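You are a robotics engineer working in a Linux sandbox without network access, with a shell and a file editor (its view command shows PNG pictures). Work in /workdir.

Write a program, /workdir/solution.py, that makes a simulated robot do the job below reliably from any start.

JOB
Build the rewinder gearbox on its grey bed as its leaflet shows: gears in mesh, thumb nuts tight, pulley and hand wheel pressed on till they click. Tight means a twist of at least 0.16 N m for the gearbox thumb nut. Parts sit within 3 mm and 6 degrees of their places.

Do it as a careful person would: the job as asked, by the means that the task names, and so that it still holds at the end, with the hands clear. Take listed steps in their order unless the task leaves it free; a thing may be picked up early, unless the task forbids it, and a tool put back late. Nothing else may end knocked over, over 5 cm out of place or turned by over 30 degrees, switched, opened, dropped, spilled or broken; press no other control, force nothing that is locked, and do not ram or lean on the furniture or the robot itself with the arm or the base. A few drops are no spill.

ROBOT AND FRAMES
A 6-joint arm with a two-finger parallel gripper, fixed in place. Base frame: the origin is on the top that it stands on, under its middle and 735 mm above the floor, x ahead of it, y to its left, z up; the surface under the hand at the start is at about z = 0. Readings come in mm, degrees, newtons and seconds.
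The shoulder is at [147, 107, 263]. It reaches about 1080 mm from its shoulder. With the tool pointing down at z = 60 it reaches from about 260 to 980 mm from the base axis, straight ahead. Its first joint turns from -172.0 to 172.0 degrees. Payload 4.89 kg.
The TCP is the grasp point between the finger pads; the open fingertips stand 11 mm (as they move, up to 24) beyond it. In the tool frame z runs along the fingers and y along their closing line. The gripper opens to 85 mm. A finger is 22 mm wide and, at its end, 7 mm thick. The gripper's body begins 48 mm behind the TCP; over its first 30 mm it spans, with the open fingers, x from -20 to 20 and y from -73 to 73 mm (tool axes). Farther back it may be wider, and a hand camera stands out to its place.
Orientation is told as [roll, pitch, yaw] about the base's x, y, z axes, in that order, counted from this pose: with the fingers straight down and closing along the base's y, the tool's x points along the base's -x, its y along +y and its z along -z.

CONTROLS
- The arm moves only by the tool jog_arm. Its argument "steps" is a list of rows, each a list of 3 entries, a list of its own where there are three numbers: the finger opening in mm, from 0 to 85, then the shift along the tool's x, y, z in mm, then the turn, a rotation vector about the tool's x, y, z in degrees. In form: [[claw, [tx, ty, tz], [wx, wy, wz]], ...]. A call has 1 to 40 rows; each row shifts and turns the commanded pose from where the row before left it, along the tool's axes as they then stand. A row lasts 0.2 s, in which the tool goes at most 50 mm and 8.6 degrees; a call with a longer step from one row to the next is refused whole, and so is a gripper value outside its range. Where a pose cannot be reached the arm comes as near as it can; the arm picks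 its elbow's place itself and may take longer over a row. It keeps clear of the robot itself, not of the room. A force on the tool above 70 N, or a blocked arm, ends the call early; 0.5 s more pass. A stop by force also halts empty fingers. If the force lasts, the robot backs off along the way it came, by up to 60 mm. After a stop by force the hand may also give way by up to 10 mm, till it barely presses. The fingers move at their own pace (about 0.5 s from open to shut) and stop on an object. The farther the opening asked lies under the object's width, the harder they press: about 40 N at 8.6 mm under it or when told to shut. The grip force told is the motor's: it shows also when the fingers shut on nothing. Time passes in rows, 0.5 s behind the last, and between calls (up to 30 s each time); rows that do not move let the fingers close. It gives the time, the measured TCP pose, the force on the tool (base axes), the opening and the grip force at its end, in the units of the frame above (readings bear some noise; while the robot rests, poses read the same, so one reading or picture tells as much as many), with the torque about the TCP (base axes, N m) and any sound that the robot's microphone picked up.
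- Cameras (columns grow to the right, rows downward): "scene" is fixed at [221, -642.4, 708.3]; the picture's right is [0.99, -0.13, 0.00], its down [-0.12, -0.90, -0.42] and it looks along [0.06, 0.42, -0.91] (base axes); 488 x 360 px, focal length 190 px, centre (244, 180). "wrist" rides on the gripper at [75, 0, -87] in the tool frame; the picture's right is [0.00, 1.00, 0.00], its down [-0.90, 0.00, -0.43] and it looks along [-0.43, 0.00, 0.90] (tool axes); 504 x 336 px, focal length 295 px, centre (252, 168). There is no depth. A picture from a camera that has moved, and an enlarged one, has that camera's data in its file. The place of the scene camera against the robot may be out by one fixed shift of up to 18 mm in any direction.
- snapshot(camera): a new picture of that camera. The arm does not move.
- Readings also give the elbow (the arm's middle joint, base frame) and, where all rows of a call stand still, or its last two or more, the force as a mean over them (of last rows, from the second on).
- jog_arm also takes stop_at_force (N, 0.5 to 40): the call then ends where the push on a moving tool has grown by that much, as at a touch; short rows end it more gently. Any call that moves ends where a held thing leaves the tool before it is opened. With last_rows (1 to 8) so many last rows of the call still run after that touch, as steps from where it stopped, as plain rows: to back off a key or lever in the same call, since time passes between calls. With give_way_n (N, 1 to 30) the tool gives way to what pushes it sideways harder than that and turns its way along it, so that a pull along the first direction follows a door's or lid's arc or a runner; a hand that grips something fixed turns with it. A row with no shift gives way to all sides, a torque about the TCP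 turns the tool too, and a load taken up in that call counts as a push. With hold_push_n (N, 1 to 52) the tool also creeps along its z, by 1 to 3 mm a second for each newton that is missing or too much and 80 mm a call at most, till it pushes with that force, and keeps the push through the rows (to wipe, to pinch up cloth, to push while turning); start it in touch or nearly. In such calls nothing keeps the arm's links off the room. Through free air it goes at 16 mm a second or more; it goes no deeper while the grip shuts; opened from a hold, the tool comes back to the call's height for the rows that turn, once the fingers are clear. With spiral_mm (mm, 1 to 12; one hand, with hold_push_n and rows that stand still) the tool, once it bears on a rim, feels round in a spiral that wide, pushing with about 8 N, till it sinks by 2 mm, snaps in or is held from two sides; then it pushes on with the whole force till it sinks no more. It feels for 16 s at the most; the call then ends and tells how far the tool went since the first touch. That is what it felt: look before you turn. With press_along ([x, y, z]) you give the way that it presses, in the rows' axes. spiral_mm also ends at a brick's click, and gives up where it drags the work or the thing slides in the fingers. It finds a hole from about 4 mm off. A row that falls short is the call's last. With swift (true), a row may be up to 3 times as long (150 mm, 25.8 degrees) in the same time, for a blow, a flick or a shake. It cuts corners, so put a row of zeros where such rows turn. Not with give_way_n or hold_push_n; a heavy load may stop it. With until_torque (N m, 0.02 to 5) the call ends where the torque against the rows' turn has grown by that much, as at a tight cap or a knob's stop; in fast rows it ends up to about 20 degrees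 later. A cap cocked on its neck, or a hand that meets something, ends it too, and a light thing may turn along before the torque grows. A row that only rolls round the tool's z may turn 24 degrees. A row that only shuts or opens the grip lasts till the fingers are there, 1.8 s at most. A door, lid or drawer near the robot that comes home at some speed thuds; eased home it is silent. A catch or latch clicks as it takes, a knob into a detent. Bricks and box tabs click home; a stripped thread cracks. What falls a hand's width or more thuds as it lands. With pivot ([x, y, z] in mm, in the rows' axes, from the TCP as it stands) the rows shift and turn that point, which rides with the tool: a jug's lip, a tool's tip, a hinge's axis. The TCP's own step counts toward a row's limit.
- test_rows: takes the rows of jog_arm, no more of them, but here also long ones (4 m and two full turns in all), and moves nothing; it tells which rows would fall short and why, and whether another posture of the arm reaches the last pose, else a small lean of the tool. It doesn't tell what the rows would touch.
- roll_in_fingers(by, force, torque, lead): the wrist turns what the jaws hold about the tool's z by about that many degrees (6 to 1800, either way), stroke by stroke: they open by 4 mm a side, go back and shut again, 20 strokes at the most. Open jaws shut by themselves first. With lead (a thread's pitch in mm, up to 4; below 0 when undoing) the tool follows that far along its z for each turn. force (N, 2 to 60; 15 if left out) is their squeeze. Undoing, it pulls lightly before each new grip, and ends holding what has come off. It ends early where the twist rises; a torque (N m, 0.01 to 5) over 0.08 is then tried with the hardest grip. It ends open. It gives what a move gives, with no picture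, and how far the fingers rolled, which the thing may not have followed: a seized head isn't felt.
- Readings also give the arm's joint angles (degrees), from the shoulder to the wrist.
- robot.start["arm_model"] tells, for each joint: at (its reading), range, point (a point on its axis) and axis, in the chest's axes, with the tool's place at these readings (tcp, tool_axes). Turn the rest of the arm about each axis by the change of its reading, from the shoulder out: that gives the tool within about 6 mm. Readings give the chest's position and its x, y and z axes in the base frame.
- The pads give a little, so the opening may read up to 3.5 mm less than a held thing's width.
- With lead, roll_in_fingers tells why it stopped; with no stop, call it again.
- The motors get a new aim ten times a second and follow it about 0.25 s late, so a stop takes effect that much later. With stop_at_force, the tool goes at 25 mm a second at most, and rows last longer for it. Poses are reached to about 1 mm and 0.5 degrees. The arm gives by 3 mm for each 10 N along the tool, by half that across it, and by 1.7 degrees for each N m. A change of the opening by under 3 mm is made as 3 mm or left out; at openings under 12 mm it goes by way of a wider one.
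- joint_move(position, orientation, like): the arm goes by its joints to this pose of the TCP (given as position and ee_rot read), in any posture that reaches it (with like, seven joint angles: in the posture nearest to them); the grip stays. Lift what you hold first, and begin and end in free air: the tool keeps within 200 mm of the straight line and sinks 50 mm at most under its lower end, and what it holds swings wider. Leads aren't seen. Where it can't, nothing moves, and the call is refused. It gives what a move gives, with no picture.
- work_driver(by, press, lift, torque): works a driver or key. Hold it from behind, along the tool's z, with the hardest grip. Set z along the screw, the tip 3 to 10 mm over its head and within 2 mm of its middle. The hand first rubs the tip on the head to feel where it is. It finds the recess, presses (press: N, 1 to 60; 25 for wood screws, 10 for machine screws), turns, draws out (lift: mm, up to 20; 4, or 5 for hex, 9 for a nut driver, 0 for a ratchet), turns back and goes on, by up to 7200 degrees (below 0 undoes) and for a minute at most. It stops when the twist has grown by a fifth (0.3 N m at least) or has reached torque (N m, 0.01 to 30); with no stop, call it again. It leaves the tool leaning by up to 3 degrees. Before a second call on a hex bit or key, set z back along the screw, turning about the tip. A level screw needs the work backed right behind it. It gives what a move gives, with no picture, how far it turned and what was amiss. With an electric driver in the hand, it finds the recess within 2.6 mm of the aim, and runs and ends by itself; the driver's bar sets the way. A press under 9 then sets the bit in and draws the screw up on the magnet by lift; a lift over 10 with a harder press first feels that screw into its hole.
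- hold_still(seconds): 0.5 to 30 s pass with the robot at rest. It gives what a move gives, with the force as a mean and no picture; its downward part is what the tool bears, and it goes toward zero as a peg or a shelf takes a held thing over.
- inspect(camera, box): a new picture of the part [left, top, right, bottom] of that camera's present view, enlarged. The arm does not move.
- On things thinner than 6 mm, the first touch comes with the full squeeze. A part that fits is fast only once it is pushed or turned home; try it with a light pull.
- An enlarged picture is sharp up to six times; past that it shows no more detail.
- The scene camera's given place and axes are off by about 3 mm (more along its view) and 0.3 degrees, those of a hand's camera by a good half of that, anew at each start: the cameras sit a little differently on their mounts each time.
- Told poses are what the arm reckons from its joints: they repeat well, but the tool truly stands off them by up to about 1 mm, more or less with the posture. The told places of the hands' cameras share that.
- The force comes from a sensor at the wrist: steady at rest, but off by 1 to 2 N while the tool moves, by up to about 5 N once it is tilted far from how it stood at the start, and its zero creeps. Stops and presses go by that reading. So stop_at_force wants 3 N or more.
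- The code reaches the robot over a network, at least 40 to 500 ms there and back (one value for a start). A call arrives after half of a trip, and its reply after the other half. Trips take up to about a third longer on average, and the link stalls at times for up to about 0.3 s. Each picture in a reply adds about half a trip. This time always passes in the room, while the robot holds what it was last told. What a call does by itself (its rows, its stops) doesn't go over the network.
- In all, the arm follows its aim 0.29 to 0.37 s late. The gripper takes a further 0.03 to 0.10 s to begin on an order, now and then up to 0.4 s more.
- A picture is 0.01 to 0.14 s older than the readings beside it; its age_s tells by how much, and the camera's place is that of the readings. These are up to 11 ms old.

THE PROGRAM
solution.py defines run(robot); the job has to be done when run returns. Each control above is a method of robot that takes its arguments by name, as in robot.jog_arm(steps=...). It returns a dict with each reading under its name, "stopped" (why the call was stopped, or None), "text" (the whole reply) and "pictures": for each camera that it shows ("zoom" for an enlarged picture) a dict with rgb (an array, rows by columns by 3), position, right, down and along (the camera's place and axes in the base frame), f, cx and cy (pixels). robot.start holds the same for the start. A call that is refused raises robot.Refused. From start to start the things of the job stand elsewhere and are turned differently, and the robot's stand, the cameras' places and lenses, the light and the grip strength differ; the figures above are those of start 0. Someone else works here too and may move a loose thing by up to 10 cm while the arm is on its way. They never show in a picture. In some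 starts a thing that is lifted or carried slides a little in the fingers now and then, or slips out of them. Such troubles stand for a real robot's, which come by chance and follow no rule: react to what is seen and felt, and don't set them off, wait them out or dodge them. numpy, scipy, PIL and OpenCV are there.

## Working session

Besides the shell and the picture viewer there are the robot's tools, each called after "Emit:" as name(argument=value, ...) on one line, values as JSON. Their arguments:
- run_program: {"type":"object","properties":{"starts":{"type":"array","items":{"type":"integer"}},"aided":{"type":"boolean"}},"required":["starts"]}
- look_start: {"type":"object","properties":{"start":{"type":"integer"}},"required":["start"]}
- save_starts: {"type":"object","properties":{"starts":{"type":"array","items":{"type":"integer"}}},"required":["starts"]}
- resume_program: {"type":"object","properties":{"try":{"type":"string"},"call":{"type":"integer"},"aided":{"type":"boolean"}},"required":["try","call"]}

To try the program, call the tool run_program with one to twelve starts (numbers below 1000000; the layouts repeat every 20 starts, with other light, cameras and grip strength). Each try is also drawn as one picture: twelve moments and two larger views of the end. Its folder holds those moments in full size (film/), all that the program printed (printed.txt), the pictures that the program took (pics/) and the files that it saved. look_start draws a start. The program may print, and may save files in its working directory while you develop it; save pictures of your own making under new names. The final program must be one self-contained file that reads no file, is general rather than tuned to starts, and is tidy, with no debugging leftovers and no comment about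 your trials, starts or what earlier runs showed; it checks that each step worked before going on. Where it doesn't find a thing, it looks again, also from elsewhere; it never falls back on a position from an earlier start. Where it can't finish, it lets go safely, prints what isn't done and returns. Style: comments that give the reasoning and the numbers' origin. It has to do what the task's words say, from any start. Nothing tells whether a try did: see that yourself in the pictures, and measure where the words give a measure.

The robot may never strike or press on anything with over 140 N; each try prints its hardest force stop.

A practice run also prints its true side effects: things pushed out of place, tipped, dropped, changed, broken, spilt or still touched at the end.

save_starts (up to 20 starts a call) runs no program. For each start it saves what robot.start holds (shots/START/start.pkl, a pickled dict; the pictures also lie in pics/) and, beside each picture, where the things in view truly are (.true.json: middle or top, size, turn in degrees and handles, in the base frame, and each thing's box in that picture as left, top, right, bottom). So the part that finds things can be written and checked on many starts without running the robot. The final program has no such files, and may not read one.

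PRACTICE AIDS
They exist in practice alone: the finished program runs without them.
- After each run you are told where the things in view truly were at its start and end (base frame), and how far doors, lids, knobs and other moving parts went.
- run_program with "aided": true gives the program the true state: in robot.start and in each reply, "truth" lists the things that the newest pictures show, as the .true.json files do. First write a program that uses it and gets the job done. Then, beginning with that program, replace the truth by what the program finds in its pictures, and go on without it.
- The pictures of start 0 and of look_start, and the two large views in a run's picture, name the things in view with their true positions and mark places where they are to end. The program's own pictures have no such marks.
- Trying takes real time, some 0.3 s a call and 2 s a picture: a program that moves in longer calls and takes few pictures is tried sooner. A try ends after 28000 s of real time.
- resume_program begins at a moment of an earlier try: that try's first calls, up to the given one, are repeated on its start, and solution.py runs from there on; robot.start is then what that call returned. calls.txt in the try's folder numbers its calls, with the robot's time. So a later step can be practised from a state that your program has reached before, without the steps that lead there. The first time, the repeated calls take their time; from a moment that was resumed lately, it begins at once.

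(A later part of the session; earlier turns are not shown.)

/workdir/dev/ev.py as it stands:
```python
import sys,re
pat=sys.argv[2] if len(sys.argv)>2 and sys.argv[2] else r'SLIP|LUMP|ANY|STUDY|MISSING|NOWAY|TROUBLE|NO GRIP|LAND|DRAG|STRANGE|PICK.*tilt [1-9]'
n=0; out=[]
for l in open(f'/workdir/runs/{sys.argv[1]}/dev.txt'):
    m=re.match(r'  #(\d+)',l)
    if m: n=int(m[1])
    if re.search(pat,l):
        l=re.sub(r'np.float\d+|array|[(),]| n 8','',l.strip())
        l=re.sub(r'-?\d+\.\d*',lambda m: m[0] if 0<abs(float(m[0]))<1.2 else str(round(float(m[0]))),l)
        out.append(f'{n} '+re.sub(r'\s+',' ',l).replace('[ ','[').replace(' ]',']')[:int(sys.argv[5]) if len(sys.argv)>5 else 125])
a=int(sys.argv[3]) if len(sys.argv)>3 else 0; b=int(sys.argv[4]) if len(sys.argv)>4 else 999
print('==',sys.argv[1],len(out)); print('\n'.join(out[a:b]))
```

Emit:
run_program(starts=[43,44,45,46,47,48,49,50,51,52,53,54])

```text
start 43: the program ran to its end; ended at 1018 s after 616 calls; force stops 0; side effects: none; picture: runs/036_start43/film.png
truly, at the start (base frame, mm): steel shaft middle [413.0, -88.0, 40.0], turned -62.0 degrees; short gear spacer middle [741.0, -397.0, 4.0], turned 22.0 degrees; purple gear wheel middle [689.0, -572.0, 31.0], turned -104.0 degrees; steel shaft middle [429.0, -118.0, 40.0], turned -62.0 degrees; medium gear spacer middle [269.0, -234.0, 9.0], turned -1.0 degrees; green gear wheel middle [357.0, -392.0, 10.0], turned 61.0 degrees; steel shaft middle [446.0, -148.0, 40.0], turned -62.0 degrees; long gear spacer middle [626.0, -233.0, 14.0], turned -146.0 degrees; yellow gear wheel middle [520.0, -616.0, 10.0], turned -57.0 degrees; steel shaft middle [462.0, -178.0, 40.0], turned -62.0 degrees; extra long gear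 spacer middle [581.0, -156.0, 19.0], turned 144.0 degrees; orange gear wheel middle [308.0, -67.0, 16.0], turned -45.0 degrees; cover pillar middle [785.0, -560.0, 25.0], turned -49.0 degrees; cover pillar middle [621.0, -183.0, 25.0], turned 34.0 degrees; gearbox cover middle [459.0, -321.0, 4.0], turned -49.0 degrees; gearbox thumb nut middle [440.0, -418.0, 7.0], turned 67.0 degrees
truly, at the end (base frame, mm): purple gear wheel middle [556.0, -266.0, 61.0], turned -96.0 degrees; steel shaft middle [606.0, -316.0, 42.0], turned -63.0 degrees; green gear wheel middle [581.0, -291.0, 50.0], turned 88.0 degrees; steel shaft middle [581.0, -291.0, 42.0], turned -63.0 degrees; yellow gear wheel middle [606.0, -317.0, 60.0], turned -38.0 degrees; orange gear wheel middle [632.0, -343.0, 76.0], turned -109.0 degrees; cover pillar middle [523.0, -233.0, 47.0], turned -48.0 degrees; cover pillar middle [664.0, -375.0, 47.0], turned 8.0 degrees; gearbox cover middle [594.0, -304.0, 75.0], turned -45.0 degrees; gearbox thumb nut middle [664.0, -374.0, 86.0], turned 97.0 degrees; gearbox thumb nut middle [523.0, -233.0, 86.0], turned -54.0 degrees; belt pulley middle [556.0, -266.0, 88.0], turned 174.0 degrees; hand wheel middle [632.0, -343.0, 100.0], turned 82.0 degrees; shaft rack middle [438.0, -133.0, 10.0], turned -62.0 degrees; gearbox leaflet middle [727.0, -99.0, 133.0], turned -44.0 degrees
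done

start 44: the program ran to its end; ended at 1307 s after 689 calls; force stops 0; side effects: none; picture: runs/036_start44/film.png
truly, at the start (base frame, mm): steel shaft middle [467.0, -139.0, 40.0], turned -30.0 degrees; short gear spacer middle [397.0, -296.0, 4.0], turned 121.0 degrees; purple gear wheel middle [819.0, -575.0, 31.0], turned 110.0 degrees; steel shaft middle [496.0, -156.0, 40.0], turned -30.0 degrees; medium gear spacer middle [445.0, -364.0, 9.0], turned 32.0 degrees; green gear wheel middle [326.0, -363.0, 10.0], turned 74.0 degrees; steel shaft middle [526.0, -173.0, 40.0], turned -30.0 degrees; long gear spacer middle [421.0, -175.0, 14.0], turned -73.0 degrees; yellow gear wheel middle [918.0, -399.0, 10.0], turned -114.0 degrees; steel shaft middle [555.0, -190.0, 40.0], turned -30.0 degrees; extra long gear spacer middle [237.0, -210.0, 19.0], turned -24.0 degrees; orange gear wheel middle [186.0, -168.0, 16.0], turned 123.0 degrees; cover pillar middle [704.0, -565.0, 25.0], turned 11.0 degrees; cover pillar middle [544.0, -498.0, 25.0], turned 138.0 degrees; gearbox cover middle [429.0, -536.0, 4.0], turned -8.0 degrees; gearbox thumb nut middle [608.0, -707.0, 7.0], turned 94.0 degrees
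truly, at the end (base frame, mm): purple gear wheel middle [520.0, -301.0, 61.0], turned -145.0 degrees; steel shaft middle [571.0, -352.0, 42.0], turned -36.0 degrees; green gear wheel middle [545.0, -327.0, 50.0], turned 108.0 degrees; steel shaft middle [545.0, -326.0, 42.0], turned -34.0 degrees; yellow gear wheel middle [571.0, -352.0, 60.0], turned -76.0 degrees; orange gear wheel middle [597.0, -378.0, 76.0], turned -164.0 degrees; cover pillar middle [488.0, -269.0, 47.0], turned 21.0 degrees; cover pillar middle [629.0, -410.0, 47.0], turned 147.0 degrees; gearbox cover middle [558.0, -340.0, 75.0], turned -45.0 degrees; gearbox thumb nut middle [629.0, -410.0, 86.0], turned 121.0 degrees; gearbox thumb nut middle [488.0, -268.0, 86.0], turned -92.0 degrees; belt pulley middle [520.0, -301.0, 88.0], turned -118.0 degrees; hand wheel middle [597.0, -378.0, 100.0], turned 166.0 degrees; shaft rack middle [511.0, -165.0, 10.0], turned -30.0 degrees; gearbox leaflet middle [705.0, -140.0, 133.0], turned -46.0 degrees
done

start 45: the program ran to its end; ended at 1184 s after 652 calls; force stops 0; side effects: none; picture: runs/036_start45/film.png
truly, at the start (base frame, mm): steel shaft middle [414.0, -129.0, 40.0], turned -33.0 degrees; short gear spacer middle [379.0, -185.0, 4.0], turned -69.0 degrees; purple gear wheel middle [510.0, -517.0, 31.0], turned -162.0 degrees; steel shaft middle [442.0, -148.0, 40.0], turned -33.0 degrees; medium gear spacer middle [448.0, -63.0, 9.0], turned -70.0 degrees; green gear wheel middle [311.0, -218.0, 10.0], turned -60.0 degrees; steel shaft middle [471.0, -166.0, 40.0], turned -33.0 degrees; long gear spacer middle [340.0, -133.0, 14.0], turned -26.0 degrees; yellow gear wheel middle [678.0, -551.0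, 10.0], turned 117.0 degrees; steel shaft middle [499.0, -185.0, 40.0], turned -33.0 degrees; extra long gear spacer middle [394.0, -267.0, 19.0], turned -45.0 degrees; orange gear wheel middle [267.0, -120.0, 16.0], turned 31.0 degrees; cover pillar middle [640.0, -498.0, 25.0], turned -40.0 degrees; cover pillar middle [524.0, -241.0, 25.0], turned 66.0 degrees; gearbox cover middle [297.0, -460.0, 4.0], turned -26.0 degrees; gearbox thumb nut middle [700.0, -454.0, 7.0], turned 53.0 degrees
truly, at the end (base frame, mm): purple gear wheel middle [520.0, -301.0, 61.0], turned -148.0 degrees; steel shaft middle [571.0, -352.0, 42.0], turned -30.0 degrees; green gear wheel middle [545.0, -326.0, 50.0], turned -38.0 degrees; steel shaft middle [545.0, -326.0, 42.0], turned -34.0 degrees; yellow gear wheel middle [572.0, -352.0, 60.0], turned 129.0 degrees; orange gear wheel middle [596.0, -378.0, 76.0], turned 151.0 degrees; gearbox cover middle [559.0, -339.0, 75.0], turned -45.0 degrees; gearbox thumb nut middle [629.0, -410.0, 86.0], turned 102.0 degrees; gearbox thumb nut middle [488.0, -268.0, 86.0], turned -31.0 degrees; belt pulley middle [520.0, -301.0, 88.0], turned -162.0 degrees; hand wheel middle [596.0, -378.0, 100.0], turned 4.0 degrees; gearbox leaflet middle [712.0, -184.0, 133.0], turned -45.0 degrees; shaft rack middle [456.0, -157.0, 10.0], turned -33.0 degrees
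done

start 46: the program ran to its end; ended at 1586 s after 803 calls; force stops 0; side effects: none; picture: runs/036_start46/film.png
truly, at the start (base frame, mm): steel shaft middle [406.0, -26.0, 40.0], turned -24.0 degrees; purple gear wheel middle [818.0, -258.0, 31.0], turned -54.0 degrees; steel shaft middle [437.0, -40.0, 40.0], turned -24.0 degrees; medium gear spacer middle [547.0, -36.0, 9.0], turned -157.0 degrees; green gear wheel middle [520.0, -194.0, 10.0], turned -113.0 degrees; steel shaft middle [468.0, -54.0, 40.0], turned -24.0 degrees; long gear spacer middle [339.0, -181.0, 14.0], turned -31.0 degrees; yellow gear wheel middle [877.0, -522.0, 10.0], turned 55.0 degrees; steel shaft middle [499.0, -67.0, 40.0], turned -24.0 degrees; extra long gear spacer middle [530.0, 128.0, 19.0], turned 9.0 degrees; orange gear wheel middle [574.0, 53.0, 16.0], turned 30.0 degrees; cover pillar middle [873.0, -381.0, 25.0], turned 157.0 degrees; cover pillar middle [838.0, -469.0, 25.0], turned -159.0 degrees; gearbox cover middle [559.0, -505.0, 4.0], turned 148.0 degrees; gearbox thumb nut middle [618.0, -83.0, 7.0], turned 129.0 degrees; belt pulley middle [964.0, -397.0, 7.0], turned 7.0 degrees
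truly, at the end (base frame, mm): purple gear wheel middle [626.0, -195.0, 61.0], turned -49.0 degrees; steel shaft middle [677.0, -246.0, 42.0], turned -31.0 degrees; green gear wheel middle [652.0, -221.0, 50.0], turned -118.0 degrees; steel shaft middle [652.0, -220.0, 42.0], turned -33.0 degrees; yellow gear wheel middle [677.0, -246.0, 60.0], turned 157.0 degrees; orange gear wheel middle [703.0, -272.0, 76.0], turned 18.0 degrees; cover pillar middle [594.0, -162.0, 47.0], turned 164.0 degrees; cover pillar middle [735.0, -304.0, 47.0], turned -154.0 degrees; gearbox cover middle [664.0, -233.0, 75.0], turned 135.0 degrees; gearbox thumb nut middle [735.0, -304.0, 86.0], turned 41.0 degrees; gearbox thumb nut middle [594.0, -162.0, 86.0], turned 102.0 degrees; belt pulley middle [626.0, -195.0, 88.0], turned 105.0 degrees; hand wheel middle [703.0, -272.0, 100.0], turned -20.0 degrees; gearbox leaflet middle [847.0, -69.0, 133.0], turned -43.0 degrees; shaft rack middle [453.0, -47.0, 10.0], turned -24.0 degrees
done

start 47: the program ran to its end; ended at 1095 s after 650 calls; force stops 0; side effects: none; picture: runs/036_start47/film.png
truly, at the start (base frame, mm): purple gear wheel middle [647.0, -530.0, 31.0], turned -152.0 degrees; green gear wheel middle [239.0, -264.0, 10.0], turned -141.0 degrees; yellow gear wheel middle [560.0, -624.0, 10.0], turned -49.0 degrees; extra long gear spacer middle [380.0, -373.0, 19.0], turned -44.0 degrees; orange gear wheel middle [249.0, -109.0, 16.0], turned -178.0 degrees; cover pillar middle [561.0, -338.0, 25.0], turned -20.0 degrees; cover pillar middle [478.0, -465.0, 25.0], turned 57.0 degrees; gearbox cover middle [345.0, -554.0, 4.0], turned -141.0 degrees; gearbox thumb nut middle [520.0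, -265.0, 7.0], turned -19.0 degrees; gearbox thumb nut middle [540.0, -536.0, 7.0], turned -22.0 degrees; belt pulley middle [727.0, -687.0, 7.0], turned -163.0 degrees; hand wheel middle [766.0, -495.0, 19.0], turned -59.0 degrees; gearbox leaflet middle [659.0, -179.0, 133.0], turned -48.0 degrees; shaft rack middle [408.0, -152.0, 10.0], turned -48.0 degrees; filament carton middle [297.0, 177.0, 35.0], turned -47.0 degrees
truly, at the end (base frame, mm): purple gear wheel middle [485.0, -336.0, 61.0], turned -157.0 degrees; steel shaft middle [535.0, -387.0, 42.0], turned -36.0 degrees; green gear wheel middle [510.0, -362.0, 50.0], turned -108.0 degrees; steel shaft middle [510.0, -362.0, 42.0], turned -43.0 degrees; yellow gear wheel middle [535.0, -388.0, 60.0], turned -29.0 degrees; orange gear wheel middle [561.0, -413.0, 76.0], turned -81.0 degrees; gearbox cover middle [523.0, -375.0, 75.0], turned -45.0 degrees; gearbox thumb nut middle [593.0, -445.0, 86.0], turned 32.0 degrees; gearbox thumb nut middle [452.0, -304.0, 86.0], turned 3.0 degrees; belt pulley middle [485.0, -336.0, 88.0], turned -56.0 degrees; hand wheel middle [561.0, -413.0, 100.0], turned -64.0 degrees; gearbox leaflet middle [659.0, -179.0, 133.0], turned -48.0 degrees; shaft rack middle [408.0, -152.0, 10.0], turned -48.0 degrees
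done

start 48: the program ran to its end; ended at 1194 s after 639 calls; force stops 0; side effects: none; picture: runs/036_start48/film.png
truly, at the start (base frame, mm): steel shaft middle [396.0, -204.0, 40.0], turned -79.0 degrees; purple gear wheel middle [445.0, -598.0, 31.0], turned -114.0 degrees; steel shaft middle [403.0, -238.0, 40.0], turned -79.0 degrees; medium gear spacer middle [388.0, -397.0, 9.0], turned -69.0 degrees; green gear wheel middle [404.0, 7.0, 10.0], turned 136.0 degrees; steel shaft middle [409.0, -271.0, 40.0], turned -79.0 degrees; yellow gear wheel middle [741.0, -533.0, 10.0], turned -50.0 degrees; steel shaft middle [416.0, -304.0, 40.0], turned -79.0 degrees; extra long gear spacer middle [312.0, -322.0, 19.0], turned -166.0 degrees; orange gear wheel middle [242.0, -261.0, 16.0], turned -179.0 degrees; cover pillar middle [584.0, -220.0, 25.0], turned 65.0 degrees; cover pillar middle [660.0, -305.0, 25.0], turned 146.0 degrees; gearbox cover middle [443.0, -458.0, 4.0], turned 26.0 degrees; gearbox thumb nut middle [695.0, -468.0, 7.0], turned -112.0 degrees; gearbox thumb nut middle [821.0, -439.0, 7.0], turned 65.0 degrees; belt pulley middle [580.0, -566.0, 7.0], turned -114.0 degrees
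truly, at the end (base frame, mm): purple gear wheel middle [521.0, -302.0, 61.0], turned -90.0 degrees; steel shaft middle [571.0, -352.0, 42.0], turned -66.0 degrees; green gear wheel middle [546.0, -327.0, 50.0], turned 96.0 degrees; steel shaft middle [546.0, -327.0, 42.0], turned -65.0 degrees; yellow gear wheel middle [571.0, -353.0, 60.0], turned -53.0 degrees; orange gear wheel middle [597.0, -378.0, 76.0], turned -146.0 degrees; cover pillar middle [629.0, -411.0, 47.0], turned 53.0 degrees; cover pillar middle [488.0, -269.0, 47.0], turned 139.0 degrees; gearbox cover middle [559.0, -340.0, 75.0], turned -45.0 degrees; gearbox thumb nut middle [488.0, -269.0, 86.0], turned 154.0 degrees; gearbox thumb nut middle [629.0, -410.0, 86.0], turned 66.0 degrees; belt pulley middle [521.0, -302.0, 88.0], turned -96.0 degrees; hand wheel middle [597.0, -378.0, 100.0], turned -165.0 degrees; shaft rack middle [406.0, -254.0, 10.0], turned -79.0 degrees; gearbox leaflet middle [773.0, -188.0, 133.0], turned -43.0 degrees
done

start 49: the program ran to its end; ended at 1972 s after 975 calls; force stops 0; side effects: none; picture: runs/036_start49/film.png
truly, at the start (base frame, mm): steel shaft middle [874.0, -368.0, 40.0], turned 176.0 degrees; short gear spacer middle [676.0, -351.0, 4.0], turned -166.0 degrees; purple gear wheel middle [271.0, -292.0, 31.0], turned -29.0 degrees; steel shaft middle [840.0, -365.0, 40.0], turned 176.0 degrees; medium gear spacer middle [834.0, -115.0, 9.0], turned -34.0 degrees; green gear wheel middle [676.0, -61.0, 10.0], turned 55.0 degrees; steel shaft middle [806.0, -363.0, 40.0], turned 176.0 degrees; long gear spacer middle [822.0, -460.0, 14.0], turned -32.0 degrees; yellow gear wheel middle [415.0, -380.0,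 10.0], turned -120.0 degrees; steel shaft middle [772.0, -361.0, 40.0], turned 176.0 degrees; extra long gear spacer middle [894.0, -151.0, 19.0], turned -20.0 degrees; orange gear wheel middle [790.0, -237.0, 16.0], turned -5.0 degrees; cover pillar middle [627.0, -403.0, 25.0], turned 118.0 degrees; cover pillar middle [294.0, -518.0, 25.0], turned 105.0 degrees; gearbox cover middle [397.0, -28.0, 4.0], turned 152.0 degrees; gearbox thumb nut middle [154.0, -347.0, 7.0], turned -85.0 degrees
truly, at the end (base frame, mm): purple gear wheel middle [619.0, -305.0, 61.0], turned 2.0 degrees; steel shaft middle [583.0, -305.0, 42.0], turned 180.0 degrees; green gear wheel middle [583.0, -305.0, 50.0], turned 76.0 degrees; steel shaft middle [547.0, -305.0, 42.0], turned 180.0 degrees; yellow gear wheel middle [547.0, -306.0, 60.0], turned -66.0 degrees; orange gear wheel middle [511.0, -305.0, 76.0], turned 17.0 degrees; cover pillar middle [665.0, -305.0, 47.0], turned 131.0 degrees; cover pillar middle [465.0, -305.0, 47.0], turned -151.0 degrees; gearbox cover middle [565.0, -305.0, 75.0], turned -180.0 degrees; gearbox thumb nut middle [465.0, -305.0, 86.0], turned 44.0 degrees; gearbox thumb nut middle [665.0, -305.0, 86.0], turned -31.0 degrees; belt pulley middle [619.0, -305.0, 88.0], turned 135.0 degrees; hand wheel middle [511.0, -305.0, 100.0], turned 82.0 degrees; gearbox leaflet middle [548.0, -546.0, 133.0], turned -180.0 degrees; shaft rack middle [823.0, -364.0, 10.0], turned 176.0 degrees
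done

start 50: the program ran to its end; ended at 1052 s after 607 calls; force stops 0; side effects: none; picture: runs/036_start50/film.png
truly, at the start (base frame, mm): steel shaft middle [522.0, 25.0, 40.0], turned -32.0 degrees; short gear spacer middle [529.0, -209.0, 4.0], turned -120.0 degrees; purple gear wheel middle [601.0, -358.0, 31.0], turned -103.0 degrees; steel shaft middle [551.0, 7.0, 40.0], turned -32.0 degrees; green gear wheel middle [451.0, -73.0, 10.0], turned -21.0 degrees; steel shaft middle [579.0, -11.0, 40.0], turned -32.0 degrees; long gear spacer middle [572.0, 74.0, 14.0], turned -135.0 degrees; yellow gear wheel middle [818.0, -456.0, 10.0], turned -93.0 degrees; steel shaft middle [608.0, -29.0, 40.0], turned -32.0 degrees; extra long gear spacer middle [353.0, -123.0, 19.0], turned -105.0 degrees; orange gear wheel middle [769.0, -200.0, 16.0], turned 98.0 degrees; cover pillar middle [516.0, -145.0, 25.0], turned 176.0 degrees; cover pillar middle [576.0, -288.0, 25.0], turned -62.0 degrees; gearbox cover middle [442.0, -251.0, 4.0], turned -40.0 degrees; gearbox thumb nut middle [535.0, -441.0, 7.0], turned 46.0 degrees; gearbox thumb nut middle [763.0, -553.0, 7.0], turned -168.0 degrees
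truly, at the end (base frame, mm): purple gear wheel middle [627.0, -195.0, 61.0], turned -85.0 degrees; steel shaft middle [677.0, -246.0, 42.0], turned -51.0 degrees; green gear wheel middle [652.0, -220.0, 50.0], turned -39.0 degrees; steel shaft middle [652.0, -220.0, 42.0], turned -50.0 degrees; yellow gear wheel middle [677.0, -246.0, 60.0], turned -80.0 degrees; orange gear wheel middle [703.0, -272.0, 76.0], turned 90.0 degrees; cover pillar middle [594.0, -162.0, 47.0], turned 179.0 degrees; cover pillar middle [735.0, -304.0, 47.0], turned -68.0 degrees; gearbox cover middle [664.0, -233.0, 75.0], turned -45.0 degrees; gearbox thumb nut middle [594.0, -162.0, 86.0], turned 59.0 degrees; gearbox thumb nut middle [735.0, -304.0, 86.0], turned 71.0 degrees; belt pulley middle [627.0, -195.0, 88.0], turned -22.0 degrees; hand wheel middle [703.0, -272.0, 100.0], turned 135.0 degrees; gearbox leaflet middle [834.0, -38.0, 133.0], turned -46.0 degrees; shaft rack middle [565.0, -2.0, 10.0], turned -33.0 degrees
done

start 51: the program ran to its end; ended at 1125 s after 654 calls; force stops 0; side effects: none; picture: runs/036_start51/film.png
truly, at the start (base frame, mm): purple gear wheel middle [847.0, -347.0, 31.0], turned -25.0 degrees; steel shaft middle [517.0, -12.0, 40.0], turned -67.0 degrees; green gear wheel middle [638.0, -325.0, 10.0], turned -36.0 degrees; steel shaft middle [530.0, -44.0, 40.0], turned -67.0 degrees; long gear spacer middle [739.0, -198.0, 14.0], turned 108.0 degrees; yellow gear wheel middle [776.0, -434.0, 10.0], turned -56.0 degrees; steel shaft middle [543.0, -75.0, 40.0], turned -67.0 degrees; extra long gear spacer middle [493.0, -219.0, 19.0], turned -54.0 degrees; orange gear wheel middle [284.0, -258.0, 16.0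], turned 52.0 degrees; cover pillar middle [933.0, -399.0, 25.0], turned -111.0 degrees; cover pillar middle [874.0, -424.0, 25.0], turned -49.0 degrees; gearbox cover middle [427.0, -281.0, 4.0], turned 137.0 degrees; gearbox thumb nut middle [559.0, -296.0, 7.0], turned -151.0 degrees; gearbox thumb nut middle [541.0, -413.0, 7.0], turned -97.0 degrees; belt pulley middle [608.0, -403.0, 7.0], turned -33.0 degrees; hand wheel middle [823.0, -510.0, 19.0], turned 55.0 degrees
truly, at the end (base frame, mm): purple gear wheel middle [626.0, -195.0, 61.0], turned -18.0 degrees; steel shaft middle [677.0, -246.0, 42.0], turned -69.0 degrees; green gear wheel middle [652.0, -220.0, 50.0], turned -42.0 degrees; steel shaft middle [652.0, -220.0, 42.0], turned -70.0 degrees; yellow gear wheel middle [677.0, -246.0, 60.0], turned -50.0 degrees; orange gear wheel middle [702.0, -271.0, 76.0], turned 94.0 degrees; cover pillar middle [594.0, -162.0, 47.0], turned -8.0 degrees; cover pillar middle [735.0, -304.0, 47.0], turned -54.0 degrees; gearbox cover middle [664.0, -233.0, 75.0], turned 135.0 degrees; gearbox thumb nut middle [735.0, -304.0, 86.0], turned 82.0 degrees; gearbox thumb nut middle [594.0, -162.0, 86.0], turned -82.0 degrees; belt pulley middle [626.0, -195.0, 88.0], turned -34.0 degrees; hand wheel middle [702.0, -271.0, 100.0], turned 67.0 degrees; shaft rack middle [523.0, -28.0, 10.0], turned -67.0 degrees; gearbox leaflet middle [831.0, -44.0, 133.0], turned -49.0 degrees
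done

start 52: the program ran to its end; ended at 1133 s after 673 calls; force stops 0; side effects: none; picture: runs/036_start52/film.png
truly, at the start (base frame, mm): steel shaft middle [404.0, -81.0, 40.0], turned -47.0 degrees; short gear spacer middle [227.0, -272.0, 4.0], turned 17.0 degrees; purple gear wheel middle [848.0, -487.0, 31.0], turned 109.0 degrees; steel shaft middle [428.0, -106.0, 40.0], turned -47.0 degrees; medium gear spacer middle [426.0, -314.0, 9.0], turned 83.0 degrees; green gear wheel middle [351.0, -384.0, 10.0], turned -129.0 degrees; steel shaft middle [451.0, -131.0, 40.0], turned -47.0 degrees; long gear spacer middle [518.0, -206.0, 14.0], turned -36.0 degrees; yellow gear wheel middle [682.0, -497.0, 10.0], turned -58.0 degrees; steel shaft middle [474.0, -155.0, 40.0], turned -47.0 degrees; extra long gear spacer middle [413.0, -227.0, 19.0], turned 34.0 degrees; orange gear wheel middle [288.0, -140.0, 16.0], turned -177.0 degrees; cover pillar middle [715.0, -681.0, 25.0], turned 167.0 degrees; cover pillar middle [616.0, -300.0, 25.0], turned 40.0 degrees; gearbox cover middle [413.0, -472.0, 4.0], turned 69.0 degrees; gearbox thumb nut middle [780.0, -650.0, 7.0], turned 39.0 degrees
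truly, at the end (base frame, mm): purple gear wheel middle [521.0, -301.0, 61.0], turned -157.0 degrees; steel shaft middle [571.0, -352.0, 42.0], turned -56.0 degrees; green gear wheel middle [546.0, -327.0, 50.0], turned -97.0 degrees; steel shaft middle [546.0, -327.0, 42.0], turned -56.0 degrees; yellow gear wheel middle [572.0, -352.0, 60.0], turned -91.0 degrees; orange gear wheel middle [597.0, -378.0, 76.0], turned -54.0 degrees; cover pillar middle [629.0, -410.0, 47.0], turned -85.0 degrees; cover pillar middle [488.0, -269.0, 47.0], turned 87.0 degrees; gearbox cover middle [558.0, -339.0, 75.0], turned 135.0 degrees; gearbox thumb nut middle [629.0, -410.0, 86.0], turned 127.0 degrees; gearbox thumb nut middle [488.0, -269.0, 86.0], turned 162.0 degrees; belt pulley middle [521.0, -301.0, 88.0], turned -43.0 degrees; hand wheel middle [597.0, -378.0, 100.0], turned 28.0 degrees; gearbox leaflet middle [711.0, -153.0, 133.0], turned -43.0 degrees; shaft rack middle [440.0, -118.0, 10.0], turned -47.0 degrees
done

start 53: the program ran to its end; ended at 1162 s after 635 calls; force stops 0; side effects: none; picture: runs/036_start53/film.png
truly, at the start (base frame, mm): steel shaft middle [524.0, 51.0, 40.0], turned -43.0 degrees; short gear spacer middle [731.0, -203.0, 4.0], turned -80.0 degrees; purple gear wheel middle [835.0, -359.0, 31.0], turned -8.0 degrees; steel shaft middle [549.0, 28.0, 40.0], turned -43.0 degrees; medium gear spacer middle [618.0, -76.0, 9.0], turned 116.0 degrees; green gear wheel middle [385.0, 90.0, 10.0], turned 14.0 degrees; steel shaft middle [574.0, 5.0, 40.0], turned -43.0 degrees; long gear spacer middle [410.0, 18.0, 14.0], turned -95.0 degrees; yellow gear wheel middle [630.0, -397.0, 10.0], turned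 -175.0 degrees; steel shaft middle [599.0, -18.0, 40.0], turned -43.0 degrees; extra long gear spacer middle [527.0, -132.0, 19.0], turned 48.0 degrees; orange gear wheel middle [694.0, -132.0, 16.0], turned -31.0 degrees; cover pillar middle [611.0, -303.0, 25.0], turned -80.0 degrees; cover pillar middle [722.0, -446.0, 25.0], turned -58.0 degrees; gearbox cover middle [407.0, -223.0, 4.0], turned 173.0 degrees; gearbox thumb nut middle [474.0, -344.0, 7.0], turned 50.0 degrees
truly, at the end (base frame, mm): purple gear wheel middle [627.0, -195.0, 61.0], turned -4.0 degrees; steel shaft middle [677.0, -246.0, 42.0], turned -64.0 degrees; green gear wheel middle [652.0, -220.0, 50.0], turned -22.0 degrees; steel shaft middle [652.0, -220.0, 42.0], turned -58.0 degrees; yellow gear wheel middle [677.0, -246.0, 60.0], turned -161.0 degrees; orange gear wheel middle [703.0, -272.0, 76.0], turned -34.0 degrees; cover pillar middle [735.0, -304.0, 47.0], turned -80.0 degrees; cover pillar middle [594.0, -162.0, 47.0], turned -44.0 degrees; gearbox cover middle [665.0, -233.0, 75.0], turned 135.0 degrees; gearbox thumb nut middle [735.0, -304.0, 86.0], turned 64.0 degrees; gearbox thumb nut middle [594.0, -162.0, 86.0], turned -92.0 degrees; belt pulley middle [627.0, -195.0, 88.0], turned -20.0 degrees; hand wheel middle [703.0, -272.0, 100.0], turned 98.0 degrees; gearbox leaflet middle [834.0, -59.0, 133.0], turned -46.0 degrees; shaft rack middle [561.0, 17.0, 10.0], turned -43.0 degrees
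done

start 54: the program ran to its end; ended at 1299 s after 651 calls; force stops 0; side effects: none; picture: runs/036_start54/film.png
truly, at the start (base frame, mm): steel shaft middle [404.0, -88.0, 40.0], turned -58.0 degrees; short gear spacer middle [705.0, -222.0, 4.0], turned -76.0 degrees; purple gear wheel middle [763.0, -695.0, 31.0], turned -77.0 degrees; steel shaft middle [422.0, -117.0, 40.0], turned -58.0 degrees; medium gear spacer middle [467.0, -58.0, 9.0], turned -6.0 degrees; green gear wheel middle [533.0, 1.0, 10.0], turned 165.0 degrees; steel shaft middle [440.0, -146.0, 40.0], turned -58.0 degrees; long gear spacer middle [500.0, -82.0, 14.0], turned 22.0 degrees; yellow gear wheel middle [827.0, -355.0, 10.0], turned 128.0 degrees; steel shaft middle [458.0, -175.0, 40.0], turned -58.0 degrees; extra long gear spacer middle [342.0, -304.0, 19.0], turned 116.0 degrees; orange gear wheel middle [207.0, -105.0, 16.0], turned 133.0 degrees; cover pillar middle [854.0, -530.0, 25.0], turned 137.0 degrees; cover pillar middle [739.0, -365.0, 25.0], turned 173.0 degrees; gearbox cover middle [718.0, -492.0, 4.0], turned -44.0 degrees; gearbox thumb nut middle [558.0, -316.0, 7.0], turned -31.0 degrees
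truly, at the end (base frame, mm): purple gear wheel middle [591.0, -230.0, 61.0], turned 43.0 degrees; steel shaft middle [642.0, -281.0, 42.0], turned -64.0 degrees; green gear wheel middle [616.0, -256.0, 50.0], turned 136.0 degrees; steel shaft middle [616.0, -256.0, 42.0], turned -56.0 degrees; yellow gear wheel middle [642.0, -281.0, 60.0], turned 121.0 degrees; orange gear wheel middle [667.0, -307.0, 76.0], turned -112.0 degrees; cover pillar middle [700.0, -339.0, 47.0], turned -109.0 degrees; cover pillar middle [558.0, -198.0, 47.0], turned -177.0 degrees; gearbox cover middle [629.0, -268.0, 75.0], turned -45.0 degrees; gearbox thumb nut middle [700.0, -339.0, 86.0], turned -79.0 degrees; gearbox thumb nut middle [558.0, -198.0, 86.0], turned 157.0 degrees; belt pulley middle [591.0, -230.0, 88.0], turned -151.0 degrees; hand wheel middle [667.0, -307.0, 100.0], turned 113.0 degrees; shaft rack middle [431.0, -132.0, 10.0], turned -58.0 degrees; gearbox leaflet middle [814.0, -108.0, 133.0], turned -46.0 degrees
done
```

```bash
cd /workdir; for s in 43 44 45 46 47 48 49 50 51 52 53 54; do python dev/ev.py 036_start$s 'SLIP|LUMP|ANY |STANDS|STUDY|MISSING|NOWAY|TROUBLE|NO GRIP|DRAG|STRANGE' 0 24 110; done
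```

```text
== 036_start43 0

== 036_start44 0

== 036_start45 0

== 036_start46 6
466 SLIP cover [558 -504 102]
491 STUDY cover 3 [0.84] [558 -505 4] free 0.84 [558 -505 4] 1 []
568 SLIP thumb nut [684 -210 145]
615 STUDY thumb nut 3 [0.61 0.46 0.81] [831 -238 6] free 0.84 [831 -238 6] 174 []
649 STUDY thumb nut 3 [0.42 0.82 0.33] [481 -334 12] free 0.8 [480 -334 13] 90 []
676 STUDY thumb nut 3 [0.82 0.49 0.38] [480 -331 8] free 0.74 [480 -332 8] 1 []
== 036_start47 1
279 MISSING
== 036_start48 0

== 036_start49 15
188 SLIP short spacer [684 -383 131]
235 STUDY short spacer 3 [0.85 0.56] [696 -391 4] free 0.87 [696 -390 4] 1 []
490 NO GRIP
490 MISSING
511 STUDY pillar 3 [0.83 0.36] [294 -519 24] free 0.83 [294 -519 24] 0 []
538 STUDY pillar 3 [0.82 0.29] [244 -545 24] free 0.83 [245 -545 25] 1 []
630 STRANGE
686 SLIP pulley [337 -284 134]
733 STUDY pulley 3 [0.71 0.47 0.96] [239 -451 7] free 0.88 [240 -451 7] 179 []
768 STUDY pulley 3 [0.46 0.96 0.27] [244 -424 17] free 0.88 [244 -424 17] 89 []
777 SLIP pulley [235 -436 110]
805 STUDY pulley 3 [0.7 0.47 0.96] [218 -518 7] free 0.88 [218 -518 7] 179 []
839 STUDY pulley 3 [0.33 0.8 0.32] [181 -563 17] free 0.76 [181 -563 17] 91 []
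871 STUDY pulley 3 [1.0 0.53 0.7] [185 -560 6] free 0.89 [185 -560 7] 1 []
911 STRANGE
== 036_start50 0

== 036_start51 0

== 036_start52 0

== 036_start53 1
156 SLIP shaft [524 51 143]
== 036_start54 0
```

```bash
cd /workdir; cat dev/final.py; cat src/b_pics.py
```

```text
"""builds the final solution.py: sources without the dev lines"""
import glob,re
src=''.join(open(f).read() for f in sorted(glob.glob('/workdir/src/[a-y]_*.py')))
out=[l for l in src.splitlines(True) if not re.match(r"\s*(log\(|self\.robot\.tag = |self\.robot\.note\()",l)]
s=''.join(out); compile(s,'solution.py','exec'); assert 'truth' not in s and 'log(' not in s.replace('np.log(','').replace('math.log(','')
open('/workdir/solution.py','w').write(s); print(len(out),'lines')
from lint import lint; lint(s)


# ---------------------------------------------------------------- pictures

# The hand camera as the robot's description gives it: right, down and along in the tool's axes.
MOUNT = Pose([75.0, 0.0, -87.0], np.array([[0.0, 1.0, 0.0], [-0.9027, 0.0, -0.4302], [-0.4302, 0.0, 0.9027]]).T)
MOUNT.R = Rotation.from_matrix(MOUNT.R).as_matrix()
WIDTH, HEIGHT = 504, 336


def tip_reach(gap):
    """How far the fingertips stand beyond the TCP. Each finger swings on a 57.5 mm link,
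    which gives the described 11 mm when open and 24 mm when shut."""
    return math.sqrt(57.5 ** 2 - (gap / 2 - 5.7) ** 2) - 33.0


class View:
    """A picture of the hand camera and the pose of the tool that it was taken from."""

    def __init__(self, eye, picture, tool, gap):
        self.eye, self.tool, self.gap = eye, tool, gap
        self.f, self.centre = picture["f"], np.array([picture["cx"], picture["cy"]], float)
        self.rgb = np.asarray(picture["rgb"], np.float32) if "rgb" in picture else None
        self.slopes, self.paints, self.open = {}, {}, None
        self.twin = None        # the same framing over another background: then only edges in both count

    @property
    def camera(self):
        return self.tool @ self.eye.mount

    def project(self, points, camera=None):
        q = (camera or self.camera).into(points)
        return self.centre + self.f * q[..., :2] / np.maximum(q[..., 2:], 1e-3)

    def rays(self, pixels):
        q = (np.asarray(pixels, float) - self.centre) / self.f
        return np.concatenate([q, np.ones_like(q[..., :1])], -1) @ self.camera.R.T

    def on_level(self, pixels, z):
        rays, origin = self.rays(pixels), self.camera.p
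        return origin + rays * (z - origin[2]) / np.minimum(rays[..., 2:], -1e-3)

    def scale(self, point):
        """Pixels a millimetre at that point."""
        return self.f / max(self.camera.into(point)[2], 1.0)

    def behind_fingers(self, points):
        """Whether the line of sight to each point passes through a finger or its links."""
        origin, q = self.eye.mount.p, self.tool.into(points)
        tip, hidden = tip_reach(self.gap), np.zeros(q.shape[:-1], bool)
        for x in (19.0, 11.5, 8.0, 4.0, 0.0, -4.0, -8.0, -11.5):
            t = (x - origin[0]) / np.minimum(q[..., 0] - origin[0], -1e-3)
            y = np.abs(origin[1] + t * (q[..., 1] - origin[1])) - self.gap / 2
            back = tip - (origin[2] + t * (q[..., 2] - origin[2]))
            hidden |= (t < 1) & (back > (-1 if x < 12 else 36)) & (y > -0.6) & (y < 10 + 0.6 * back)
        return hidden

    def shows(self, points, border=3):
        pixels = self.project(points)
        inside = (pixels > border).all(-1) & (pixels < [WIDTH - border, HEIGHT - border]).all(-1)
        return inside & ~self.behind_fingers(points)

    def slope(self, blur):
        """Structure tensor of the colour picture, in units of its own grain."""
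        if blur not in self.slopes:
            smooth = cv2.GaussianBlur(self.rgb, (0, 0), blur)
            gx, gy = (cv2.Sobel(smooth, cv2.CV_32F, i, 1 - i) for i in (1, 0))
            tensor = np.dstack([(gx * gx).sum(2), (gx * gy).sum(2), (gy * gy).sum(2)])
            self.slopes[blur] = tensor / max(np.percentile(tensor[..., 0] + tensor[..., 2], 45), 1.0)
        return self.slopes[blur]

    def edge_strength(self, pixels, normals, blur):
        t = sample(self.slope(blur), pixels)
        nx, ny = normals[..., 0], normals[..., 1]
        strength = np.sqrt(np.maximum(t[..., 0] * nx * nx + 2 * t[..., 1] * nx * ny + t[..., 2] * ny * ny, 0))
        return strength if self.twin is None else np.minimum(strength, self.twin.edge_strength(pixels, normals, blur))


def sample(image, pixels):
    """Bilinear look-up on a 2-D array of pixel places; a pixel's middle is at +0.5."""
    q = np.clip(pixels - 0.5, -9, 9999).astype(np.float32)
    return cv2.remap(image, q[..., 0], q[..., 1], cv2.INTER_LINEAR)


class Eye:
    """The hand camera, with its mount as calibrated at this start."""

    def __init__(self, arm):
        self.arm = arm
        self.mount = MOUNT
        self.lens = {key: arm.robot.start["pictures"]["wrist"][key] for key in ("f", "cx", "cy")}
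        self.wood = None            # the bench's chroma, which takes out the camera's colour cast

    def blind(self, tool, gap=85.0):
        """The geometry of a picture from that pose, without taking it."""
        return View(self, self.lens, tool, gap)

    def view(self, picture):
        # The picture's axes are told more finely than ee_rot, so the tool's axes come from them.
        axes = np.stack([picture["right"], picture["down"], picture["along"]], 1)
        R = Rotation.from_matrix(axes).as_matrix() @ MOUNT.R.T
        return View(self, picture, Pose(self.arm.pose.p, R), self.arm.gap)

    def wide(self):
        return self.view(self.arm.robot.snapshot(camera="wrist")["pictures"]["wrist"])

    def close(self, points, margin):
        """An enlarged picture of these points, with a margin in mm; six times at the most."""
        blind = self.blind(self.arm.pose)
        points = np.atleast_2d(points)
        pixels, pad = blind.project(points), margin * blind.scale(points.mean(0))
        low, high = pixels.min(0) - pad, pixels.max(0) + pad
        high_px = 2 * int(min(max((high[1] - low[1]) / 2, (high[0] - low[0]) / 3, 28), HEIGHT / 2))
        size = np.array([high_px * 3 // 2, high_px])
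        corner = np.clip((low + high - size) / 2, 0, [WIDTH, HEIGHT] - size).astype(int)
        reply = self.arm.robot.inspect(camera="wrist", box=[int(k) for k in (*corner, *(corner + size))])
        return self.view(reply["pictures"]["zoom"])


def level_grid(frame, half_u, half_v, step):
    """Points of a level raster round a frame's origin; rows run along its y, columns along its x."""
    u, v = np.meshgrid(np.arange(-half_u, half_u + 1e-6, step), np.arange(-half_v, half_v + 1e-6, step))
    return frame.out(np.dstack([u, v, np.zeros_like(u)]))


def chroma(rgb):
    """Log red/green, log blue/green and log brightness; the first two hardly change with shade."""
    logs = np.log(rgb + 4.0)
    return np.stack([logs[..., 0] - logs[..., 1], logs[..., 2] - logs[..., 1], np.log(rgb.max(-1) + 4.0)], -1)


def wood_chroma(view):
    """The commonest warm colour of a picture of the bench."""
    c = chroma(cv2.GaussianBlur(view.rgb, (0, 0), 1.5)).reshape(-1, 3)
    warm = c[(c[:, 0] - c[:, 1] > 0.25) & (c[:, 2] > math.log(45))]
    if len(warm) < 2000:
        return None
    middle = np.median(warm[:, :2], 0)
    for _ in range(5):
        near = warm[np.abs(warm[:, :2] - middle).max(1) < 0.08]
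        middle = near[:, :2].mean(0) if len(near) else middle
    return middle


def against_wood(view, wood, blur=0.8):
    """Chroma and brightness of each pixel, counted from those of the bench."""
    c = chroma(cv2.GaussianBlur(view.rgb, (0, 0), blur))
    c[..., :2] -= wood
    bench = ((np.abs(c[..., :2]).max(2) < 0.08) & (c[..., 2] > np.percentile(c[..., 2], 75) - 0.7)).astype(np.float32)
    overall = np.median(c[..., 2][bench > 0]) if bench.sum() > 200 else np.median(c[..., 2])
    small = [cv2.resize(k, None, fx=0.125, fy=0.125, interpolation=cv2.INTER_AREA) for k in (bench * c[..., 2], bench)]
    total, weight = (cv2.GaussianBlur(k, (0, 0), 4) for k in small)
    c[..., 2] -= cv2.resize((total + 0.01 * overall) / (weight + 0.01), (WIDTH, HEIGHT))
    return c
```

```bash
cd /workdir; cat src/c_fit.py src/e_find.py | grep -n '#\|"""\|^def \|^class ' | cut -c1-170
```

```text
3:# ---------------------------------------------------------------- fitting edges
5:ALL, NEAR, FAR = 0, 1, -1       # which half of a ring can be seen, as from the camera
8:class Outline:
9:    """The edges of a thing in its own frame: rings about its z (radius, height, half, and
10:    optionally x, y), round walls (radius, from, to) and straight lines (start, end)."""
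16:        """Points on the edges that the view shows, with their directions."""
46:def edge_score(view, pixels, normals, blur):
47:    """0 to 1 for each point: how clearly an edge runs there in the expected direction."""
53:def slide(view, outline, pose, span, ways=np.eye(3)[:2]):
54:    """Shifts the outline along two directions, by up to span mm, to where it meets most edges."""
71:def refine(views, outline, pose, freedom, reaches=(4, 3, 2, 2)):
72:    """Least-squares fit of the outline to the nearest edges, within reaches (pixels).
74:    Returns the pose and the share of the outline that lies on an edge."""
97:            # Neighbouring points share their errors, so each counts as 2 px uncertain.
111:def meeting(far, first, near, second, height):
112:    """Joins the fits of a part in two views, each made as if the bench were at its known height.
113:    That height is good to 1.5 mm and a fit to 0.5 mm; the nearer view counts more."""
121:# ---------------------------------------------------------------- the bed
123:# Measured from pictures. The bed's frame: x along the holes from the purple gear's place to the
124:# orange one's, y toward the leaflet, z from the bench.
129:BORE_TOP = BED_TOP - 1.2     # under the faint chamfer begins the dark bore, the edge that shows best
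134:def bar_kernel(angle, step, parts):
135:    """A raster pattern of rectangles (half length, half width, weight), turned by the angle."""
146:def best_bar(mask, grid, step, parts):
147:    """Where and at what angle a pattern of rectangles matches a mask best: (score, pose)."""
157:def hole_contrast(view, bed, span, twist):
158:    """Shifts and turns the bed till four dark spots lie at its holes: (contrast, pose)."""
174:def spot_bed(view, wood):
175:    """The bed in an overview: a dark grey 256 x 68 mm bar with four holes. None if it isn't there."""
187:def label_side(view, bed):
188:    """Above 0 if the bed's white lettering lies toward its -y, as it has to."""
197:def calibrate(eye, views, bed):
198:    """Finds the camera's true mount and the bed's place together, from the holes as seen with the
199:    hand turned several ways. Returns the bed and the error that is left, in mm."""
218:        # A sighting is good to 0.1 mm; the mount is off by some 2 mm and 0.2 degrees.
225:# ---------------------------------------------------------------- finding things
227:# Chroma of each paint, counted from the bench's, as measured in pictures.
232:def ramp(value, low, high):
236:def paint(view, colour):
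237:    """0 to 1 for each pixel: how well it has that colour."""
244:        elif colour == "steel":     # a quarter of it mirrors the bench
259:def hull_mask(view, hulls, corner=(0, 0), size=(WIDTH, HEIGHT)):
260:    """Which pixels of a part of the picture are covered by convex bodies (each as points)."""
270:def open_pixels(view, hulls=()):
271:    """1 where the picture shows neither the fingers nor one of these bodies."""
278:def colour_share(view, part, colour):
279:    """How much of the part's silhouette has that colour, where the picture shows it."""
284:def crop(image, corner, size):
288:def silhouette_score(view, kind, pose, shifts):
289:    """For each shift of the part on the bench: by how much more its colour fills its silhouette than
290:    a band round it, and how much that counts, by the share of it that can be seen."""
307:def match_silhouette(views, kind, pose, span):
308:    """The best place within span mm of the pose, by all views together: (score, pose)."""
319:def blobs(view, kind):
320:    """Patches of the kind's colour and about its size: (middle on the bench, heading of its length)."""
334:def right_way_round(views, kind, pose):
335:    """From -1 to 1: whether the faces that close pictures show are marked or plain as this pose would have them."""
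347:def best_rest(views, kind, spot, angle, tilts):
348:    """How a part near the spot stands or lies, with one of these tilts: (score, pose)."""
363:def sightings(views, kind, inside, tilts):
364:    """All places where a part of this kind may be: (score, pose)."""
373:def free_fit(views, kind, pose, swivel=8.0):
374:    """Fits a part's silhouettes with no surface taken for granted, for it may lean on something: (score, pose)."""
383:def lumps(views, kind, cells, hides):
384:    """The middles of the biggest lumps of cells (a raster in space, 2.5 mm apart) that have the kind's colour in
385:    two pictures at least, and in most that show them. Lumps under a sixth of the part's size don't count."""
397:def pale_spots(view, size):
398:    """0 to 1 for each pixel: whether a pale round spot of that size in pixels lies there, curved as much every way."""
407:def standing_shafts(views, feet):
408:    """A standing shaft mirrors the bench, all but its top, which is a pale spot. Of a level raster
409:    of places for its foot, those that have such a spot over them, and then its edges: (score, pose)."""
421:def any_pose(views, kind, centre):
422:    """How a part that may lie any way up lies about that centre: (score, pose). The tilts at which
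423:    it would rest on a level surface are likelier than those at which it needs a prop."""
434:def tent_points(half_width, half_depth, height, step=14.0):
439:LEAFLET = (210.0, 96.0, 265.0)      # a tent card: half width, half depth, height
442:def find_leaflet(views, bed):
443:    """The leaflet faces the bed's +y side. It is found by the white margin along its foot and its
444:    sloping edges, with bare bench just outside of them. Returns (score, pose)."""
```

```bash
cd /workdir; cat runs/036_start*/dev.txt | grep 'ROLL' | sed -E 's/[0-9]+(\.[0-9]+)? degrees/N degrees/g; s/ [0-9.]+$//' | cut -c1-200 | sort | uniq -c | sort -rn | head -8; grep -h 'roll_in_fingers' runs/036_start4[3-6]/dev.txt | grep 'torque asked' | sed -E 's/.*T=(\[[^]]*\]).*J=\[[^]]*\]/\1/' | cut -c1-220 | head -8; for s in 43 44 45 46 47 48 49 50 51 52 53 54; do echo -n "$s: tight $(grep -c 'ROLL.*torque asked' runs/036_start$s/dev.txt) clicks $(grep -c 'PRESS.*snap' runs/036_start$s/dev.txt) | "; done
```

```text
     48   ROLL None
     24   ROLL the twist at the wrist rose to the torque asked for
[0.02, -0.12, 0.0] the twist at the wrist rose to the torque asked for mean force=[-0.72, -0.23, -0.36] fingers rolled=182.0 strokes=4
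[0.08, -0.07, -0.01] the twist at the wrist rose to the torque asked for mean force=[-0.13, -0.34, -0.6] fingers rolled=182.0 strokes=4
[-0.01, -0.07, -0.01] the twist at the wrist rose to the torque asked for mean force=[-0.23, 0.09, 0.33] fingers rolled=201.0 strokes=4
[0.01, 0.0, 0.0] the twist at the wrist rose to the torque asked for mean force=[0.1, 0.14, 0.46] fingers rolled=201.0 strokes=4
[0.06, -0.01, -0.01] the twist at the wrist rose to the torque asked for mean force=[-0.02, -0.32, -0.39] fingers rolled=202.0 strokes=4
[0.1, -0.04, 0.0] the twist at the wrist rose to the torque asked for mean force=[-0.23, -0.31, -0.45] fingers rolled=181.0 strokes=4
[0.03, 0.01, 0.0] the twist at the wrist rose to the torque asked for mean force=[0.11, 0.09, 0.16] fingers rolled=204.0 strokes=4
[0.04, -0.09, 0.0] the twist at the wrist rose to the torque asked for mean force=[-0.56, -0.16, 0.19] fingers rolled=204.0 strokes=4
43: tight 2 clicks 2 | 44: tight 2 clicks 2 | 45: tight 2 clicks 2 | 46: tight 2 clicks 2 | 47: tight 2 clicks 2 | 48: tight 2 clicks 2 | 49: tight 2 clicks 2 | 50: tight 2 clicks 2 | 51: tight 2 clicks 2 | 52: tight 2 clicks 2 | 53: tight 2 clicks 2 | 54: tight 2 clicks 2 | 
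```

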